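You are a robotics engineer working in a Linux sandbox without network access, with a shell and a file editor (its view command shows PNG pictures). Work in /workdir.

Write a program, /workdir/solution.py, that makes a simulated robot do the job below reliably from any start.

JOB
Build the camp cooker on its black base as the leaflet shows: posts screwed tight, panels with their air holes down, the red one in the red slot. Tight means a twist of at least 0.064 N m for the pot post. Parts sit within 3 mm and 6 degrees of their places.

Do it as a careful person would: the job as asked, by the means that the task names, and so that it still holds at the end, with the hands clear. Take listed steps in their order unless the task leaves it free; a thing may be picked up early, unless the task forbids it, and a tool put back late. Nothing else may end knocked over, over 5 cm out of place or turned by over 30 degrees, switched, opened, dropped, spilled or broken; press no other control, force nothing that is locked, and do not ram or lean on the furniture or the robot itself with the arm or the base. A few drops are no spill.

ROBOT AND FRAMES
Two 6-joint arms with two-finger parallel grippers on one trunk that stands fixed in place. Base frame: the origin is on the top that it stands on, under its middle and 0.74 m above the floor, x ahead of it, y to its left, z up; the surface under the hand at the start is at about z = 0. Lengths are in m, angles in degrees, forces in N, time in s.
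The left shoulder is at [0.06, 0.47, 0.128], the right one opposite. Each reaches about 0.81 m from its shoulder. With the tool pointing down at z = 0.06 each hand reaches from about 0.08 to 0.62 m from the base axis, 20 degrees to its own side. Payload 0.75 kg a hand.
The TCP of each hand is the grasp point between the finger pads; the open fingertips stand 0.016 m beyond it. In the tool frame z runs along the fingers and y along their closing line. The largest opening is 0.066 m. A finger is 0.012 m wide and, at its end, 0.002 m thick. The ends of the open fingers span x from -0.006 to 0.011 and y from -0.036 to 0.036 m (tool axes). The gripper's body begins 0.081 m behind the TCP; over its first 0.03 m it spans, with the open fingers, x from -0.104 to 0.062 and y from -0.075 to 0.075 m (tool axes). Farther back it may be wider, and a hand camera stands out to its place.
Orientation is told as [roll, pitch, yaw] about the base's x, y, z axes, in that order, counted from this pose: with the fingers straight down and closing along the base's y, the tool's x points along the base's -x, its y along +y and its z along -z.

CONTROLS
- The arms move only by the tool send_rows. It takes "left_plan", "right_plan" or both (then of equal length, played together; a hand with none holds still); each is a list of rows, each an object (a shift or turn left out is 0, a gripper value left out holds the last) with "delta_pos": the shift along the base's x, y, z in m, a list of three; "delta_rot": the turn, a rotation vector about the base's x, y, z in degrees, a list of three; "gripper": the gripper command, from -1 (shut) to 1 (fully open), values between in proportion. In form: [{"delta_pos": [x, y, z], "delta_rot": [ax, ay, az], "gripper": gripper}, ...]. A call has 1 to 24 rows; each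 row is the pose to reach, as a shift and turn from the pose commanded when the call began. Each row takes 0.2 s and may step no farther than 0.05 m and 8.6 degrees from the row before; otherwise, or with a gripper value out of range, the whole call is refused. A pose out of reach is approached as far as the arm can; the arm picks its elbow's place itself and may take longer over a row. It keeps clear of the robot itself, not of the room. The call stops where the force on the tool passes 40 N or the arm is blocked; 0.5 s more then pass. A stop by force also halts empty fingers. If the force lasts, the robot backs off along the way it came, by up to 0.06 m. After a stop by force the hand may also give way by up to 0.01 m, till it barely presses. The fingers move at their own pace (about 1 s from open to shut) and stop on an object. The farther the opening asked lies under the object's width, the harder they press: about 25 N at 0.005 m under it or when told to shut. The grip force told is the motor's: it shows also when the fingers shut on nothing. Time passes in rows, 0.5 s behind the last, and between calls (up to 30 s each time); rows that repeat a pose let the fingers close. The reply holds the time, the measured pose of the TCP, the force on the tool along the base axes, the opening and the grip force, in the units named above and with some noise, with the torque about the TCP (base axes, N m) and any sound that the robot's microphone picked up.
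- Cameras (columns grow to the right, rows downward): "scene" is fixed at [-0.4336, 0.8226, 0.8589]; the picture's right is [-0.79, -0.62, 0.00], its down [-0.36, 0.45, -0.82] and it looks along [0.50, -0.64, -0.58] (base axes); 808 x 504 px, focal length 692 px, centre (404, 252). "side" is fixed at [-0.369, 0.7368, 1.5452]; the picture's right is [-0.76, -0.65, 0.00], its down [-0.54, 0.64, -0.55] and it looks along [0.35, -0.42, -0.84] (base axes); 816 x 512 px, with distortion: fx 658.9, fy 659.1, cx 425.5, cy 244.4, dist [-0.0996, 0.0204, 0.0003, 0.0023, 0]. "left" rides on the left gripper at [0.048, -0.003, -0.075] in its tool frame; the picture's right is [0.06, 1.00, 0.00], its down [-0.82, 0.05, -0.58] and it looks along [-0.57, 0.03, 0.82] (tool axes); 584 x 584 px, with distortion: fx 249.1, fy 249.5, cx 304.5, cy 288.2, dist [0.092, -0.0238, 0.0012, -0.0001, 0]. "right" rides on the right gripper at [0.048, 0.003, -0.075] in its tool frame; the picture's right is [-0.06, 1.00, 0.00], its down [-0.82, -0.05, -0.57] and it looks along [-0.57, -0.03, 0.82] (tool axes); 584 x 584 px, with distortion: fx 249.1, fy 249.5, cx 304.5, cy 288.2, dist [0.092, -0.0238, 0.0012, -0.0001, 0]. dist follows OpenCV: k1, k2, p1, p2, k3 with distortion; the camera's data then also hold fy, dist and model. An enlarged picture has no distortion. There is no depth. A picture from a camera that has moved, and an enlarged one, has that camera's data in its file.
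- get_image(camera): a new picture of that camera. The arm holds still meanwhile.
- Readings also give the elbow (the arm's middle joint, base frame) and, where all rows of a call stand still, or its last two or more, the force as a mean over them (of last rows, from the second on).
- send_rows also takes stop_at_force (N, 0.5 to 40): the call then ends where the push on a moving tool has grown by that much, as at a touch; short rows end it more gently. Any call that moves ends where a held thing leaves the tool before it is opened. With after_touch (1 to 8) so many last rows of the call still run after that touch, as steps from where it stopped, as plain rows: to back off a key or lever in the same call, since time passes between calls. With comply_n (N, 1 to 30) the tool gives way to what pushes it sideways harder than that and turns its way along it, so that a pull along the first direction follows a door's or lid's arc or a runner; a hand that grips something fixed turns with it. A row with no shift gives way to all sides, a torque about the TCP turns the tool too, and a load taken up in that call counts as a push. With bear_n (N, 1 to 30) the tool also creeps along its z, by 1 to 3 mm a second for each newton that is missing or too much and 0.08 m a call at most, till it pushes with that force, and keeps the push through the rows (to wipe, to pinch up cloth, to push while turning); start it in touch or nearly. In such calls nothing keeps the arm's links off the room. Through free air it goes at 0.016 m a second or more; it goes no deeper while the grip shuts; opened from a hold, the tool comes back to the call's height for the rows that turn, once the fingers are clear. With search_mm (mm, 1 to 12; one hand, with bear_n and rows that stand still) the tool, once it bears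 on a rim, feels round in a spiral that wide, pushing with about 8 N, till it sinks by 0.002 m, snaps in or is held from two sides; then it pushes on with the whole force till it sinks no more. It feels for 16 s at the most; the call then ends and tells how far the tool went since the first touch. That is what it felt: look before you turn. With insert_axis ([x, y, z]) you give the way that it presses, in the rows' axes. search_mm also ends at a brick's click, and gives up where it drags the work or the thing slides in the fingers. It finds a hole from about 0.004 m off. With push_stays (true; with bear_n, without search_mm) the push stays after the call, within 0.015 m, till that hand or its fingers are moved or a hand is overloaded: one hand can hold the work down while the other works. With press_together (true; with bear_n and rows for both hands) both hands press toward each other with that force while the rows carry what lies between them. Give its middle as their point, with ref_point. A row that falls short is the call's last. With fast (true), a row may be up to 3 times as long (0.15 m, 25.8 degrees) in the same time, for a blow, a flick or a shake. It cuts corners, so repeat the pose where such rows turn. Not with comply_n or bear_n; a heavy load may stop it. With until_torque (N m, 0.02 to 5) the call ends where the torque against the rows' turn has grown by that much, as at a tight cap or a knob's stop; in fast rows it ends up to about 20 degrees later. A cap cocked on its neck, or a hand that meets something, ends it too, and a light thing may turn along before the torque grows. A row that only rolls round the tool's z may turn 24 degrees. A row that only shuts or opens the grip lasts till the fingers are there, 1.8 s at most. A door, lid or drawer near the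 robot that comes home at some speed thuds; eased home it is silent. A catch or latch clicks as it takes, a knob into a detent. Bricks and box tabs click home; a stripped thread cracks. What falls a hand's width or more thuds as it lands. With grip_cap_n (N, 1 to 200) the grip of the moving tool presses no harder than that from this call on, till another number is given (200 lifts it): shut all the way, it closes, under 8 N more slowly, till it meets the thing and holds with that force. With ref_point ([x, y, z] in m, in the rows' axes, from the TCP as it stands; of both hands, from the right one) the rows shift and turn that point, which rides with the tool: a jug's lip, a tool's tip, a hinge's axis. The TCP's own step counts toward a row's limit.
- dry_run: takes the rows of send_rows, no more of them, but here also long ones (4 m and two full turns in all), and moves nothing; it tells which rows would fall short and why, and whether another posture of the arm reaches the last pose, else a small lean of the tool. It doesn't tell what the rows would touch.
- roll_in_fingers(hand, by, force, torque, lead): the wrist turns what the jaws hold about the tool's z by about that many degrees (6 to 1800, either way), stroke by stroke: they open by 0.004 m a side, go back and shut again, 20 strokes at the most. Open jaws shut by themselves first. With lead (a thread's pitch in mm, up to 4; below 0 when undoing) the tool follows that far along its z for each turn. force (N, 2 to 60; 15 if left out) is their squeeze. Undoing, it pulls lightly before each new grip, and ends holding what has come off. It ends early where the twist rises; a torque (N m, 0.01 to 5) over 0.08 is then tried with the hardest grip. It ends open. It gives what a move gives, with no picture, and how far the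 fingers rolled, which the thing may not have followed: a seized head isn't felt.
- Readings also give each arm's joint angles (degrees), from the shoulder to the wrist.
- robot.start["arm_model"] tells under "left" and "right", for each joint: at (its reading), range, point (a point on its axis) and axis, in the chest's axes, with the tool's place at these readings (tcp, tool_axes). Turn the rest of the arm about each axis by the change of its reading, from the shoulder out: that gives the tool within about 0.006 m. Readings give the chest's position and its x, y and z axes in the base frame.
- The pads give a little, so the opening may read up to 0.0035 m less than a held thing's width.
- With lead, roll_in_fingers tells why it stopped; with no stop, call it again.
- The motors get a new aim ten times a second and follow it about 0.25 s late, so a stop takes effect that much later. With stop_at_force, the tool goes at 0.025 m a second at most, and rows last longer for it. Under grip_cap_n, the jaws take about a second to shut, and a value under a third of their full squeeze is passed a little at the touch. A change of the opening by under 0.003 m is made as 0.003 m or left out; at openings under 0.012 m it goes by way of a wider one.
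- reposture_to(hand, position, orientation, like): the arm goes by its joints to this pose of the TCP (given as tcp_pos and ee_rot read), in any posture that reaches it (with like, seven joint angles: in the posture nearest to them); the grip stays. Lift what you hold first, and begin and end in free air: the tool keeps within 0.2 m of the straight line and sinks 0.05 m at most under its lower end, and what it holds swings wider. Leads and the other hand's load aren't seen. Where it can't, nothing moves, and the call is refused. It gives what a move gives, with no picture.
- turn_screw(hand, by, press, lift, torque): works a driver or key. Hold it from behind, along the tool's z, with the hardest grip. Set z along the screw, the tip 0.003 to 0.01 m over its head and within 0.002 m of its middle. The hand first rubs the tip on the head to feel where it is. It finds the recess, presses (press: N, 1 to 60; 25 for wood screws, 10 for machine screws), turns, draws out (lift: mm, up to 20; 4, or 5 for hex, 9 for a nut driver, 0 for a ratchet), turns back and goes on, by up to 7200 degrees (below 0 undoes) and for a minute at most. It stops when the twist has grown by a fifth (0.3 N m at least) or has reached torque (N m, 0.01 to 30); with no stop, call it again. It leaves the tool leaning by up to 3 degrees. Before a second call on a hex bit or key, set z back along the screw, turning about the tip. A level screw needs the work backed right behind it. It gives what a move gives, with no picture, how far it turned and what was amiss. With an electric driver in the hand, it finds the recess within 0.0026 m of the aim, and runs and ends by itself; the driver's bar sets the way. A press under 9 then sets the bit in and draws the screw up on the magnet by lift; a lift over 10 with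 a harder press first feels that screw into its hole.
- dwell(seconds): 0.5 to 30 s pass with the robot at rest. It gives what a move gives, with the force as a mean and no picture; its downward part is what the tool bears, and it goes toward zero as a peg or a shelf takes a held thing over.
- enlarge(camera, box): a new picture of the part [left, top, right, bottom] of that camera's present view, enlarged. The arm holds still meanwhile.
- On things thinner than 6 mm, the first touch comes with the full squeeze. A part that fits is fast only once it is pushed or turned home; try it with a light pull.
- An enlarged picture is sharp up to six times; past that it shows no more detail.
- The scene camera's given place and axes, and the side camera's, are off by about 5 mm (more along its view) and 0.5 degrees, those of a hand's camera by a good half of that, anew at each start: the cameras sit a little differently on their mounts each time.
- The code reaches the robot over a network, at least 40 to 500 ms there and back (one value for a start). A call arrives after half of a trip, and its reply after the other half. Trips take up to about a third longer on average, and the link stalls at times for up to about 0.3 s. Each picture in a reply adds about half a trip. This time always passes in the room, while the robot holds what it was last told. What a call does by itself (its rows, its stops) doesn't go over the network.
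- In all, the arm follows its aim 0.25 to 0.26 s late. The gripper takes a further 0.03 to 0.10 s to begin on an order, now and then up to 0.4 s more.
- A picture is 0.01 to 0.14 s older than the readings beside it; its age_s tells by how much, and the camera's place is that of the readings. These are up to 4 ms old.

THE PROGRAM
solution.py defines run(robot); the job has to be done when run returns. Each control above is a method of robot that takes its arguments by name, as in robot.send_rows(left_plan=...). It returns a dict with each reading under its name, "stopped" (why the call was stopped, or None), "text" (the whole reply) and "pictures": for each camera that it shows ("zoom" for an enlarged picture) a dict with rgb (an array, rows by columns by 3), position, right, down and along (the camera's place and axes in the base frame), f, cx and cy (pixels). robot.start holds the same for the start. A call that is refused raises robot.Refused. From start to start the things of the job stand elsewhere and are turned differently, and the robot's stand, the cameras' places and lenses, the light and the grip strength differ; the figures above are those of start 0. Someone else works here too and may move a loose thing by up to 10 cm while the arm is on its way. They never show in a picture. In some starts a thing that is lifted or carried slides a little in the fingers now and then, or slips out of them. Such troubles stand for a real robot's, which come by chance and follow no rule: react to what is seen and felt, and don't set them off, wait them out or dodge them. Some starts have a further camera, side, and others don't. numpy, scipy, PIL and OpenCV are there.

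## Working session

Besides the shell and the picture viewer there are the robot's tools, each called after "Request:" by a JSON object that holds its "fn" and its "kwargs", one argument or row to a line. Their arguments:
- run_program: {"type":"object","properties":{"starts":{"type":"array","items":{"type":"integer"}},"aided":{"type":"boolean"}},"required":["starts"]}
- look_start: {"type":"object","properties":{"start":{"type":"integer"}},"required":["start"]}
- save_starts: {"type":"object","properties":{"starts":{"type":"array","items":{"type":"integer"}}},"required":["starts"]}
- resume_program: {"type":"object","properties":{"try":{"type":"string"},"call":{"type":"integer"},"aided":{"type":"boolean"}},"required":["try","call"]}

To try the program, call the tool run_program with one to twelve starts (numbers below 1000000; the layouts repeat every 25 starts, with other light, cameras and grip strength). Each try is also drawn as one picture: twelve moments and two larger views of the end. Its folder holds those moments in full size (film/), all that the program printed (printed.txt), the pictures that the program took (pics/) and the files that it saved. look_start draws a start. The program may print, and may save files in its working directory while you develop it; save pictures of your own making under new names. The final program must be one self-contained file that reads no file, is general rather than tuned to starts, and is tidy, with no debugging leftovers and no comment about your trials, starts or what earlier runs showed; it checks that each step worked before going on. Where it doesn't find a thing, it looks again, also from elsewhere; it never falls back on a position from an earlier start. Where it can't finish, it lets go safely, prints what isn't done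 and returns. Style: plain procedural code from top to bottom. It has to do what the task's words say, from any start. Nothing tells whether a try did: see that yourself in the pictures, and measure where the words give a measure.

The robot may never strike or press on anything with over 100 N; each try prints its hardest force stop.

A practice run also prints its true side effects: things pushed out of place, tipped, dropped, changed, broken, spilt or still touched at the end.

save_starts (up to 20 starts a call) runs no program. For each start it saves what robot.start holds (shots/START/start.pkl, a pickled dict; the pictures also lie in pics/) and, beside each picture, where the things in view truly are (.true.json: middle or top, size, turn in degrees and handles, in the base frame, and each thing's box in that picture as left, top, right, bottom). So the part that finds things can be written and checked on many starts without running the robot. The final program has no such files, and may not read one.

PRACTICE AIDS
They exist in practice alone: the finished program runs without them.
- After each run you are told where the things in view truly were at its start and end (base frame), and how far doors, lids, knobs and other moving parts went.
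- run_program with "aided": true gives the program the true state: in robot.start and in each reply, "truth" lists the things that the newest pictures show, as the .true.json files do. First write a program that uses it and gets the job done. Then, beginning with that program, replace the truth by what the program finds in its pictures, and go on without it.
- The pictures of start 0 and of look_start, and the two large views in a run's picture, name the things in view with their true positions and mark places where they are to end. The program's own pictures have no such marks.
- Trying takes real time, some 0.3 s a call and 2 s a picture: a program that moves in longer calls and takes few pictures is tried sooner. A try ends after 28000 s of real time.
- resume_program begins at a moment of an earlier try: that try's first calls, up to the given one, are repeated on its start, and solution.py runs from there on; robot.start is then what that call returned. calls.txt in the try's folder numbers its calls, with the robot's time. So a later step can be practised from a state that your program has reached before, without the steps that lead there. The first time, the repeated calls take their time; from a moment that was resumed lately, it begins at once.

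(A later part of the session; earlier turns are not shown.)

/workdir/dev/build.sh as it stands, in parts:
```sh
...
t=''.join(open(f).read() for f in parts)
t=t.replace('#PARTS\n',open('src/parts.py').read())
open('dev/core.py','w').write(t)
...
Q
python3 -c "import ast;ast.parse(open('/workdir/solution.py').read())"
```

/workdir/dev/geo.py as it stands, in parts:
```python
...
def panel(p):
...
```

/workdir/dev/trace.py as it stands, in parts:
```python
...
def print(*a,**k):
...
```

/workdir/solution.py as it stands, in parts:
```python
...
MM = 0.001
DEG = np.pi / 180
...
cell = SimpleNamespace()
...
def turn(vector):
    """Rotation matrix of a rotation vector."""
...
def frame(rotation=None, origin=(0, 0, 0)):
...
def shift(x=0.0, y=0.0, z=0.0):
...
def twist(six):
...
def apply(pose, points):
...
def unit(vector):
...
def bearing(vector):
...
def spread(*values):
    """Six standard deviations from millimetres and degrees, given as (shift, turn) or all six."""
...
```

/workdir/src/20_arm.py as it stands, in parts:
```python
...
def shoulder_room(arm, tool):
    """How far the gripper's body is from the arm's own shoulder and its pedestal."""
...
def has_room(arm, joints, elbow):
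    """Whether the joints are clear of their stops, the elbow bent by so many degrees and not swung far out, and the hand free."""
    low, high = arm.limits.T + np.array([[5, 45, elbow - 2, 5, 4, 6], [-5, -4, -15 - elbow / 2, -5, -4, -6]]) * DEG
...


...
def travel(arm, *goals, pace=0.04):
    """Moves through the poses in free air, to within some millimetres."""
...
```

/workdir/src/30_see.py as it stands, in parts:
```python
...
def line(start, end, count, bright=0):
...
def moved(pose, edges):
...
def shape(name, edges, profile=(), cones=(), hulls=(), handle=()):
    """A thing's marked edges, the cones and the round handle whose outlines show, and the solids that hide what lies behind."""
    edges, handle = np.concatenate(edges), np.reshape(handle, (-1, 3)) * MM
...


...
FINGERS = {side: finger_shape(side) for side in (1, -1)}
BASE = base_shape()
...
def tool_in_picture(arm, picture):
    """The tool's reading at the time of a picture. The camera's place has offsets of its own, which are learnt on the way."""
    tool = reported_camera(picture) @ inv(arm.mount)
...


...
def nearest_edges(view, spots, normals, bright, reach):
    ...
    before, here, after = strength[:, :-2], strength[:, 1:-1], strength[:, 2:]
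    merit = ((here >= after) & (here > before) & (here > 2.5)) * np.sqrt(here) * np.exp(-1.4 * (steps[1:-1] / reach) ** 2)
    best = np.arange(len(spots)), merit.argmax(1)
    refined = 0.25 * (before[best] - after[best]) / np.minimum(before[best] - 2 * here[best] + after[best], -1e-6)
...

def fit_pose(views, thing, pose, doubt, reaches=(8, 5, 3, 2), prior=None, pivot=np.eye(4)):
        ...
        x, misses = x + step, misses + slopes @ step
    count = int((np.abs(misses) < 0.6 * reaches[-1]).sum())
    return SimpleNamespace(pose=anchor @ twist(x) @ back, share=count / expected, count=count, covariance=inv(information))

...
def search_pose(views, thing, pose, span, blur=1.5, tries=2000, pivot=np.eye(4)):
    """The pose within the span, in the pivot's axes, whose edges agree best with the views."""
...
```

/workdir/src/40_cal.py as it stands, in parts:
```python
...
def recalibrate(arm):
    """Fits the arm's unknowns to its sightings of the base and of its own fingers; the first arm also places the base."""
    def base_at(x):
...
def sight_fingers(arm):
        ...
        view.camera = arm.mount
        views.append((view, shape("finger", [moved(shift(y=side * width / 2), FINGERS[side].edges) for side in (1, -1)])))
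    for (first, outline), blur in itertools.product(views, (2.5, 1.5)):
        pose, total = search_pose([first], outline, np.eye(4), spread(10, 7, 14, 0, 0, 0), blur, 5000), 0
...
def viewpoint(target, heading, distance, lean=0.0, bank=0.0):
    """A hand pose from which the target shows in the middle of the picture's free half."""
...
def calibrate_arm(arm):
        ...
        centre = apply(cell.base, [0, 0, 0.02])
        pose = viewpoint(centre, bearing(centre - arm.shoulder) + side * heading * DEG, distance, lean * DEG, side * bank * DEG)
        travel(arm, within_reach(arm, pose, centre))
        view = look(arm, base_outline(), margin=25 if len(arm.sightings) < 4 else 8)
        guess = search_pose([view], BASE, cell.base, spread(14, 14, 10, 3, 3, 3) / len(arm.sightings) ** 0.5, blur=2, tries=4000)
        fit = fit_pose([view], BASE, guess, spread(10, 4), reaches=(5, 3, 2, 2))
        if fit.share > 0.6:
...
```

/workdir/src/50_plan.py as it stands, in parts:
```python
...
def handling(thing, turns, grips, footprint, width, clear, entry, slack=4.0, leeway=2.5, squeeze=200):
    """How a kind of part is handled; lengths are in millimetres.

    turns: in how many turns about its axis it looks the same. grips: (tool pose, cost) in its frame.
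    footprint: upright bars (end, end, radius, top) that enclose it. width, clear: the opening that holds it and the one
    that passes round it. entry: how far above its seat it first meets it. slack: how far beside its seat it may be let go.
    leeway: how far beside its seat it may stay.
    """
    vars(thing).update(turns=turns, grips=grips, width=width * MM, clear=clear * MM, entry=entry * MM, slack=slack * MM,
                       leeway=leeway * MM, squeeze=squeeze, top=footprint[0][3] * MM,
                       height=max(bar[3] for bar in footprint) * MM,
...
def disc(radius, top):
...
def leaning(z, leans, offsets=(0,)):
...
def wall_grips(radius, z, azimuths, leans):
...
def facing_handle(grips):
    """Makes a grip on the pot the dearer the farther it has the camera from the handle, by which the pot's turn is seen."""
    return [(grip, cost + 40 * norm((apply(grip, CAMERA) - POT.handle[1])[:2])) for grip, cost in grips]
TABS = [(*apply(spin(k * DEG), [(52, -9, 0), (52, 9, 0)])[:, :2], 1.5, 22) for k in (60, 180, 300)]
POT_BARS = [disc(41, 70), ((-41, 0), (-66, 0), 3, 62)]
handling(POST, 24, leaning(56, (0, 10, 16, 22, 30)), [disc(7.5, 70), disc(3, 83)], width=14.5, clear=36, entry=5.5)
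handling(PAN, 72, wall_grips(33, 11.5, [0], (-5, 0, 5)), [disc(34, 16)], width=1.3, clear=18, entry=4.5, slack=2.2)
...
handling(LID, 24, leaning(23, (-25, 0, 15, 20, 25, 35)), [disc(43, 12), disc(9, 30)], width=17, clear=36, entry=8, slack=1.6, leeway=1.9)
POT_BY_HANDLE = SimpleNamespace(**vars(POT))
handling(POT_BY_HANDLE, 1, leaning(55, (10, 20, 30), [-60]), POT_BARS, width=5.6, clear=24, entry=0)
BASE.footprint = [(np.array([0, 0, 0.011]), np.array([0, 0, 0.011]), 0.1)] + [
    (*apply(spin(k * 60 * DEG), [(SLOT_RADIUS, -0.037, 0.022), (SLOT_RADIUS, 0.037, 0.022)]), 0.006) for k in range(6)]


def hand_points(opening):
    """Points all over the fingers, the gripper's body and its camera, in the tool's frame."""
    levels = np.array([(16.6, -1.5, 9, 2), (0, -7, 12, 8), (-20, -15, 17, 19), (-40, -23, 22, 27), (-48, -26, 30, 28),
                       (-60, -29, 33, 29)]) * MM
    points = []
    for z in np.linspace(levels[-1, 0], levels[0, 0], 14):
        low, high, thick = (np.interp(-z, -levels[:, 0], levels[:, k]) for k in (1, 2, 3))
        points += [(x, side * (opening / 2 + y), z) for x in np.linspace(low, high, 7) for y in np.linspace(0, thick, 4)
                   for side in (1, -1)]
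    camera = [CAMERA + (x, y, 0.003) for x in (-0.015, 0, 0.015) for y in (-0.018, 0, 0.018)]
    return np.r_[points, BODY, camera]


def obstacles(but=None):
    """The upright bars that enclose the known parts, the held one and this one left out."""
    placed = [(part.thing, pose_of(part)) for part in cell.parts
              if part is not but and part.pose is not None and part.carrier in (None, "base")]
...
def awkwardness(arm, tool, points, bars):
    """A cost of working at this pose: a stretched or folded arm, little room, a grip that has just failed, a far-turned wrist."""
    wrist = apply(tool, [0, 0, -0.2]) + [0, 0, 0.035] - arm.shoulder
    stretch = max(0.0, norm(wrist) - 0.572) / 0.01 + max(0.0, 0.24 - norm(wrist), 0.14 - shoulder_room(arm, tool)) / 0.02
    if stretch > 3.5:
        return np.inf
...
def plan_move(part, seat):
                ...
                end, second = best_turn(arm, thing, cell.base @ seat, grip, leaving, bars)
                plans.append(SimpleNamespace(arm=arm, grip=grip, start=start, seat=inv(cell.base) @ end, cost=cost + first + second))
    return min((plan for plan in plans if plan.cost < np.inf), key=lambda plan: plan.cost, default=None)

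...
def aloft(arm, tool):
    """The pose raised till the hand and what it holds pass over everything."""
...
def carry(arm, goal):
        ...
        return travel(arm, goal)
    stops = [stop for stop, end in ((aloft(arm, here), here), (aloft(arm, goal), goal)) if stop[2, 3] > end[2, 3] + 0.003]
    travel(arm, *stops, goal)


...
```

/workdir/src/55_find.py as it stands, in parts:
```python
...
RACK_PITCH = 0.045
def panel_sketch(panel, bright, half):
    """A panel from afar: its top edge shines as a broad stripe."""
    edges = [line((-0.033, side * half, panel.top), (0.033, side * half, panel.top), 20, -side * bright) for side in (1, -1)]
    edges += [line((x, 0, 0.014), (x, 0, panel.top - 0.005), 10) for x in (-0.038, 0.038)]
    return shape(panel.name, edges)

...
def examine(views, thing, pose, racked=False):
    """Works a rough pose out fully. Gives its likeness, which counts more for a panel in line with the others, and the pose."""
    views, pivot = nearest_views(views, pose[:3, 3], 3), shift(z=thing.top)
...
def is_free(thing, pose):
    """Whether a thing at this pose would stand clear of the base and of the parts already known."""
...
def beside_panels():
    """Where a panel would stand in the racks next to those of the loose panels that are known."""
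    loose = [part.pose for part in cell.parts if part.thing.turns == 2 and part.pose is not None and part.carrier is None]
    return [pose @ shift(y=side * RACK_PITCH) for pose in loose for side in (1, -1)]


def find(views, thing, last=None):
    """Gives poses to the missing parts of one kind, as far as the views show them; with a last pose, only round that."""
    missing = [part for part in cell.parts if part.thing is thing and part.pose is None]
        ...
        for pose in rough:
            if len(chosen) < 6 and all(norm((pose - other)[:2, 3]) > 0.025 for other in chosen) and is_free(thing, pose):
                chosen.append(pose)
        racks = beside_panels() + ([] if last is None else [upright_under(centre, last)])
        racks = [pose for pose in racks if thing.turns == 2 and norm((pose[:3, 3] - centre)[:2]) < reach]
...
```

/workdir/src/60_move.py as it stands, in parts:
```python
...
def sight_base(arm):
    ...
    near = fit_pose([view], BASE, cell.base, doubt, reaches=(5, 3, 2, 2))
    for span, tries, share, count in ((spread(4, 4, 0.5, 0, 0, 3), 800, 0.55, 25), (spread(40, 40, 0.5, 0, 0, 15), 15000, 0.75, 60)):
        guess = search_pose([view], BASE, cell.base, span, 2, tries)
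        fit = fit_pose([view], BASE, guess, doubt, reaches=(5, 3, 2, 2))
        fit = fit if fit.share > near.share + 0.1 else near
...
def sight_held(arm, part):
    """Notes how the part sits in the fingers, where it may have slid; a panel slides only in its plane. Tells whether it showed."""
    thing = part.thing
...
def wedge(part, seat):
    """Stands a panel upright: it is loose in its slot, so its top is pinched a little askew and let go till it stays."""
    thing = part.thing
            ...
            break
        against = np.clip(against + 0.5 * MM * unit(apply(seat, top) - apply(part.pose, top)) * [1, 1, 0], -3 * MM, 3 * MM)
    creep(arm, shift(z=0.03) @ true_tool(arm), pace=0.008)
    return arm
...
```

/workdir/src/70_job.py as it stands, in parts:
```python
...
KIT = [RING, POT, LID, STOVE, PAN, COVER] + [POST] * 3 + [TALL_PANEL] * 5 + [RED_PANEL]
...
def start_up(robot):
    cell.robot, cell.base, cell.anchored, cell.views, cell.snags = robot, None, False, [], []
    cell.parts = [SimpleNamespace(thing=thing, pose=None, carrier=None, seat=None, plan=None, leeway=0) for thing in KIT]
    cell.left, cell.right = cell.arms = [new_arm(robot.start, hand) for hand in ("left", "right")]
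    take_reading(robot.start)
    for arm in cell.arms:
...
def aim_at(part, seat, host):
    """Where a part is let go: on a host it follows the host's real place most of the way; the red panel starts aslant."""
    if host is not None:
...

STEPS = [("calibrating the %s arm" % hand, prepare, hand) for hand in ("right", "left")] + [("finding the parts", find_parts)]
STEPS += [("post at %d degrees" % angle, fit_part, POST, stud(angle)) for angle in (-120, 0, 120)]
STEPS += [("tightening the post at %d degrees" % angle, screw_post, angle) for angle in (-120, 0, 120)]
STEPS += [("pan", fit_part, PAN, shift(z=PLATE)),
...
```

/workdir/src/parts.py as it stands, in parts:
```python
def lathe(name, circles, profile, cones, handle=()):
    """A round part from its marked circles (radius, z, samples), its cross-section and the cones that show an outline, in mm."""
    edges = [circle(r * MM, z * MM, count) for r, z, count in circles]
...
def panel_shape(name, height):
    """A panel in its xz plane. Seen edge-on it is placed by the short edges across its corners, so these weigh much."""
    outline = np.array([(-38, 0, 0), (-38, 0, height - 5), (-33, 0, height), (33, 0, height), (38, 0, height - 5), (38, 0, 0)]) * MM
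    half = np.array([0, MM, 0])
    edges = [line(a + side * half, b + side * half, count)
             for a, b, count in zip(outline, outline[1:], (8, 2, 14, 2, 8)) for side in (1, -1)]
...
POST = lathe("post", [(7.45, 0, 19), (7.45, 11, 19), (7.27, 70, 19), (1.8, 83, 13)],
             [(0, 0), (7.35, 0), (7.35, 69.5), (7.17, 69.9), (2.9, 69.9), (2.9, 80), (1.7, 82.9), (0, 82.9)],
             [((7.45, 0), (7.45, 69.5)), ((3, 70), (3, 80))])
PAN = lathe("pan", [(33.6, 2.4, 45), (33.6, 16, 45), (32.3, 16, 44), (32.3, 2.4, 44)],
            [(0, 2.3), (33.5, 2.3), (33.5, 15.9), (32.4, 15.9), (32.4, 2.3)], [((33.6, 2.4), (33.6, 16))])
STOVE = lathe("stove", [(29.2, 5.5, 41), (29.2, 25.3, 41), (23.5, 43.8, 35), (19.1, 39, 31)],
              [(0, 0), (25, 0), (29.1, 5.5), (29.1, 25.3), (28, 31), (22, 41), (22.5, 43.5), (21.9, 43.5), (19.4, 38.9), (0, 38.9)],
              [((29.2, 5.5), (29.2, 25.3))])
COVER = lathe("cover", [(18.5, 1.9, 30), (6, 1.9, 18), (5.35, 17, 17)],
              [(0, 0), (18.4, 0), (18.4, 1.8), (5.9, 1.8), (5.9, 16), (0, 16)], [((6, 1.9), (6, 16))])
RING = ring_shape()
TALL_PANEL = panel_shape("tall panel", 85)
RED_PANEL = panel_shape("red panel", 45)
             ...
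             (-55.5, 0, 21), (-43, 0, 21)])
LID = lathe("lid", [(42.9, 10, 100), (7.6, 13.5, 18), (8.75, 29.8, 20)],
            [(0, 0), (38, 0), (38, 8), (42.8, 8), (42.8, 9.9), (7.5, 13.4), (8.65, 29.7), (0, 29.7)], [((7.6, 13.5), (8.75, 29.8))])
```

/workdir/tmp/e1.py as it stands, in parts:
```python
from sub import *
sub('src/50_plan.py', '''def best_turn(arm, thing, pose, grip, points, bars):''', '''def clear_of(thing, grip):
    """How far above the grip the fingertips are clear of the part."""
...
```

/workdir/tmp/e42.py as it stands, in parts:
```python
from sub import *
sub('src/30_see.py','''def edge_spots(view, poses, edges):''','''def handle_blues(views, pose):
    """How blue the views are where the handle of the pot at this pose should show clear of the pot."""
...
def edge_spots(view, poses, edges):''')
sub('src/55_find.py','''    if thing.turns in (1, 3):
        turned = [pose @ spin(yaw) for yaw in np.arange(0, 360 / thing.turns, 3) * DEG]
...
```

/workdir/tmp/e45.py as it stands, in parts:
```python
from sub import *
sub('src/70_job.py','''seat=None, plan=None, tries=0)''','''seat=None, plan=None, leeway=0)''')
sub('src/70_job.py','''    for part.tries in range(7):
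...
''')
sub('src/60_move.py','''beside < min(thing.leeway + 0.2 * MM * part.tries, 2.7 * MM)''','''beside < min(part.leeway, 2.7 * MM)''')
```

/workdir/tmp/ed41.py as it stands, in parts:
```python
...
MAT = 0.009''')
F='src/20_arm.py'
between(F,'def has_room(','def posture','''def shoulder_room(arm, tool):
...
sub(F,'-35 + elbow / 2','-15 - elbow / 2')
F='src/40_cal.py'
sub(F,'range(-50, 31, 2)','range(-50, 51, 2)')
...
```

```bash
cd /workdir/tmp && cp ../solution.py before.py && cat > e46.py <<'E'
from sub import *
def s(f,a,b): sub('src/'+f,a,b)
s('20_arm.py','''"""Whether the joints are clear of their stops, the elbow bent by so many degrees and not swung far out, and the hand free."""''',
 '''"""Whether the joints are clear of their stops, the elbow bent by so many degrees and tucked in, the hand free."""''')
s('30_see.py','''"""A thing's marked edges, the cones and the round handle whose outlines show, and the solids that hide what lies behind."""''',
 '''"""A thing's marked edges, the cones and handle whose outlines show, and the solids that hide what lies behind."""''')
s('30_see.py','''"""The tool's reading at the time of a picture. The camera's place has offsets of its own, which are learnt on the way."""''',
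 '''"""The tool's reading at the time of a picture; the offsets of the camera's given place are learnt on the way."""''')
s('30_see.py','''    merit = ((here >= after) & (here > before) & (here > 2.5)) * np.sqrt(here) * np.exp(-1.4 * (steps[1:-1] / reach) ** 2)
''','''    peaks = (here >= after) & (here > before) & (here > 2.5)
    merit = peaks * np.sqrt(here) * np.exp(-1.4 * (steps[1:-1] / reach) ** 2)
''')
s('30_see.py','''    count = int((np.abs(misses) < 0.6 * reaches[-1]).sum())
    return SimpleNamespace(pose=anchor @ twist(x) @ back, share=''','''    pose, count = anchor @ twist(x) @ back, int((np.abs(misses) < 0.6 * reaches[-1]).sum())
    return SimpleNamespace(pose=pose, share=''')
s('40_cal.py','''"""Fits the arm's unknowns to its sightings of the base and of its own fingers; the first arm also places the base."""''',
 '''"""Fits the arm's unknowns to its sightings of the base and of its fingers; the first arm also places the base."""''')
s('40_cal.py','''        views.append((view, shape("finger", [moved(shift(y=side * width / 2), FINGERS[side].edges) for side in (1, -1)])))
''','''        edges = [moved(shift(y=side * width / 2), FINGERS[side].edges) for side in (1, -1)]
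        views.append((view, shape("finger", edges)))
''')
s('40_cal.py','''        pose = viewpoint(centre, bearing(centre - arm.shoulder) + side * heading * DEG, distance, lean * DEG, side * bank * DEG)
''','''        toward = bearing(centre - arm.shoulder) + side * heading * DEG
        pose = viewpoint(centre, toward, distance, lean * DEG, side * bank * DEG)
''')
s('40_cal.py','''        guess = search_pose([view], BASE, cell.base, spread(14, 14, 10, 3, 3, 3) / len(arm.sightings) ** 0.5, blur=2, tries=4000)
''','''        span = spread(14, 14, 10, 3, 3, 3) / len(arm.sightings) ** 0.5
        guess = search_pose([view], BASE, cell.base, span, blur=2, tries=4000)
''')
between('src/50_plan.py','''    turns: in how many turns''','''    """
    vars(thing)''','''    turns: in how many turns about its axis it looks the same.
    grips: (tool pose, cost) in its frame.
    footprint: upright bars (end, end, radius, top) that enclose it.
    width, clear: the opening that holds it, and the one that passes round it.
    entry: how far above its seat it first meets it.
    slack, leeway: how far beside its seat it may be let go, and how far it may stay.
''')
s('50_plan.py','''"""Makes a grip on the pot the dearer the farther it has the camera from the handle, by which the pot's turn is seen."""''',
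 '''"""Makes a grip on the pot the dearer the farther it has the camera from the handle, which shows its turn."""''')
between('src/50_plan.py','''handling(POST, 24,''','''BASE.footprint =''','''POT_BY_HANDLE = SimpleNamespace(**vars(POT))
handling(POST, 24, leaning(56, (0, 10, 16, 22, 30)), [disc(7.5, 70), disc(3, 83)],
         width=14.5, clear=36, entry=5.5)
handling(PAN, 72, wall_grips(33, 11.5, [0], (-5, 0, 5)), [disc(34, 16)],
         width=1.3, clear=18, entry=4.5, slack=2.2)
handling(STOVE, 24, leaning(23, (-18, -12, 0, 12, 18)), [disc(29.5, 44)],
         width=58, clear=66, entry=14, slack=1.4, leeway=1.5, squeeze=12)
handling(COVER, 24, leaning(11, (0, 10, 20)), [disc(18.5, 2), disc(6, 17)],
         width=12, clear=26, entry=5, slack=1.8, leeway=2.1)
handling(RING, 3, wall_grips(51.8, 13.5, [60], (-12, 0, 12)), [disc(56, 4)] + TABS,
         width=2.6, clear=18, entry=13.5)
handling(TALL_PANEL, 2, leaning(77, (0, 10, 20, 30)), [((-37, 0), (37, 0), 1.2, 85)],
         width=2, clear=22, entry=12)
handling(RED_PANEL, 2, leaning(40, (0, 10, 20, 30), (0, -10, -20)), [((-37, 0), (37, 0), 1.2, 45)],
         width=2, clear=18, entry=8)
handling(POT, 1, facing_handle(wall_grips(40.3, 58, range(-120, 121, 30), (-12, 0, 12))), POT_BARS,
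         width=1.5, clear=20, entry=19, slack=1.2, leeway=1.5)
handling(POT_BY_HANDLE, 1, leaning(55, (10, 20, 30), [-60]), POT_BARS,
         width=5.6, clear=24, entry=0)
handling(LID, 24, leaning(23, (-25, 0, 15, 20, 25, 35)), [disc(43, 12), disc(9, 30)],
         width=17, clear=36, entry=8, slack=1.6, leeway=1.9)
''')
s('50_plan.py','''"""A cost of working at this pose: a stretched or folded arm, little room, a grip that has just failed, a far-turned wrist."""''',
 '''"""The cost of a pose: a stretched or folded arm, little room, a grip that has just failed, a far-turned wrist."""''')
s('50_plan.py','''    stretch = max(0.0, norm(wrist) - 0.572) / 0.01 + max(0.0, 0.24 - norm(wrist), 0.14 - shoulder_room(arm, tool)) / 0.02
''','''    folded = max(0.0, 0.24 - norm(wrist), 0.14 - shoulder_room(arm, tool))
    stretch = max(0.0, norm(wrist) - 0.572) / 0.01 + folded / 0.02
''')
s('50_plan.py','''                plans.append(SimpleNamespace(arm=arm, grip=grip, start=start, seat=inv(cell.base) @ end, cost=cost + first + second))
''','''                cost = cost + first + second
                plans.append(SimpleNamespace(arm=arm, grip=grip, start=start, seat=inv(cell.base) @ end, cost=cost))
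''')
s('50_plan.py','''    stops = [stop for stop, end in ((aloft(arm, here), here), (aloft(arm, goal), goal)) if stop[2, 3] > end[2, 3] + 0.003]
    travel(arm, *stops, goal)
''','''    ends = (aloft(arm, here), here), (aloft(arm, goal), goal)
    travel(arm, *[above for above, end in ends if above[2, 3] > end[2, 3] + 0.003], goal)
''')
s('55_find.py','''    edges = [line((-0.033, side * half, panel.top), (0.033, side * half, panel.top), 20, -side * bright) for side in (1, -1)]
''','''    edges = [line((-0.033, side * half, panel.top), (0.033, side * half, panel.top), 20, -side * bright)
             for side in (1, -1)]
''')
s('55_find.py','''"""Works a rough pose out fully. Gives its likeness, which counts more for a panel in line with the others, and the pose."""''',
 '''"""Works a rough pose out fully. Gives its likeness, counted higher for a panel in the racks, and the pose."""''')
s('55_find.py','''    loose = [part.pose for part in cell.parts if part.thing.turns == 2 and part.pose is not None and part.carrier is None]
    return [pose @ shift(y=side * RACK_PITCH) for pose in loose for side in (1, -1)]
''','''    loose = [part.pose for part in cell.parts if part.thing.turns == 2 and part.carrier is None]
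    return [pose @ shift(y=side * RACK_PITCH) for pose in loose if pose is not None for side in (1, -1)]
''')
s('55_find.py','''"""Gives poses to the missing parts of one kind, as far as the views show them; with a last pose, only round that."""''',
 '''"""Gives poses to the missing parts of a kind that the views show; with a last pose, only round that."""''')
s('55_find.py','''            if len(chosen) < 6 and all(norm((pose - other)[:2, 3]) > 0.025 for other in chosen) and is_free(thing, pose):
                chosen.append(pose)
''','''            apart = len(chosen) < 6 and all(norm((pose - other)[:2, 3]) > 0.025 for other in chosen)
            if apart and is_free(thing, pose):
                chosen.append(pose)
''')
s('60_move.py','''    for span, tries, share, count in ((spread(4, 4, 0.5, 0, 0, 3), 800, 0.55, 25), (spread(40, 40, 0.5, 0, 0, 15), 15000, 0.75, 60)):
''','''    for span, tries, share, count in ((spread(4, 4, 0.5, 0, 0, 3), 800, 0.55, 25),
                                      (spread(40, 40, 0.5, 0, 0, 15), 15000, 0.75, 60)):
''')
s('60_move.py','''"""Notes how the part sits in the fingers, where it may have slid; a panel slides only in its plane. Tells whether it showed."""''',
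 '''"""Notes how the part sits in the fingers, where it may slide (a panel in its plane). Tells whether it showed."""''')
s('60_move.py','''"""Stands a panel upright: it is loose in its slot, so its top is pinched a little askew and let go till it stays."""''',
 '''"""Stands a panel upright: it is loose in its slot, so its top is pinched askew and let go till it stays."""''')
s('60_move.py','''        against = np.clip(against + 0.5 * MM * unit(apply(seat, top) - apply(part.pose, top)) * [1, 1, 0], -3 * MM, 3 * MM)
''','''        upward = unit(apply(seat, top) - apply(part.pose, top)) * [1, 1, 0]
        against = np.clip(against + 0.5 * MM * upward, -3 * MM, 3 * MM)
''')
s('70_job.py','''    cell.parts = [SimpleNamespace(thing=thing, pose=None, carrier=None, seat=None, plan=None, leeway=0) for thing in KIT]
''','''    cell.parts = [SimpleNamespace(thing=thing, pose=None, carrier=None, seat=None, plan=None, leeway=0)
                  for thing in KIT]
''')
s('70_job.py','''"""Where a part is let go: on a host it follows the host's real place most of the way; the red panel starts aslant."""''',
 '''"""Where a part is let go: it follows its host's real place most of the way; the red panel starts aslant."""''')
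s('70_job.py','''STEPS = [("calibrating the %s arm" % hand, prepare, hand) for hand in ("right", "left")] + [("finding the parts", find_parts)]
''','''STEPS = [("calibrating the %s arm" % hand, prepare, hand) for hand in ("right", "left")]
STEPS += [("finding the parts", find_parts)]
''')
s('parts.py','''"""A round part from its marked circles (radius, z, samples), its cross-section and the cones that show an outline, in mm."""''',
 '''"""A round part from its marked circles (radius, z, samples), its cross-section and its outlined cones, in mm."""''')
s('parts.py','''    outline = np.array([(-38, 0, 0), (-38, 0, height - 5), (-33, 0, height), (33, 0, height), (38, 0, height - 5), (38, 0, 0)]) * MM
''','''    outline = np.array([(-38, 0, 0), (-38, 0, height - 5), (-33, 0, height),
                        (33, 0, height), (38, 0, height - 5), (38, 0, 0)]) * MM
''')
s('parts.py','''(22.5, 43.5), (21.9, 43.5), (19.4, 38.9), (0, 38.9)],
              [((29.2''','''(22.5, 43.5), (21.9, 43.5),
               (19.4, 38.9), (0, 38.9)], [((29.2''')
s('parts.py','''(8.65, 29.7), (0, 29.7)], [((7.6''','''(8.65, 29.7), (0, 29.7)],
            [((7.6''')
E
python3 e46.py; cd ..; dev/build.sh; awk 'length>120 {print FILENAME":"FNR": "$0}' solution.py; wc -l solution.py; python3 - <<'E'
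import ast,builtins
t=open('/workdir/solution.py').read(); m=ast.parse(t)
defs=[n.name for n in m.body if isinstance(n,(ast.FunctionDef,ast.ClassDef))]+[x.id for n in m.body if isinstance(n,ast.Assign) for x in n.targets if isinstance(x,ast.Name)]
uses=[n.id for n in ast.walk(m) if isinstance(n,ast.Name) and isinstance(n.ctx,ast.Load)]
print('unused',[d for d in defs if d not in uses])
import importlib.util,numpy as np
def load(p):
    s=importlib.util.spec_from_file_location('m',p); mod=importlib.util.module_from_spec(s); s.loader.exec_module(mod); return mod
a,b=load('/workdir/tmp/before.py'),load('/workdir/solution.py')
for n in 'POST PAN STOVE COVER RING TALL_PANEL RED_PANEL POT LID POT_BY_HANDLE'.split():
    x,y=vars(getattr(a,n)),vars(getattr(b,n)); assert x.keys()==y.keys()
    for k in x: assert repr(x[k])==repr(y[k]),(n,k)
print('same', len(a.STEPS),len(b.STEPS))
E
```

```text
1768 solution.py
unused ['run']
same 24 24
```

```bash
cd /workdir && cp solution.py keep/clean_045.py && cp -r src keep/src_045 && df -h /workdir | tail -1
```

```text
/dev/vda        252G   25G   57G  31% /
```

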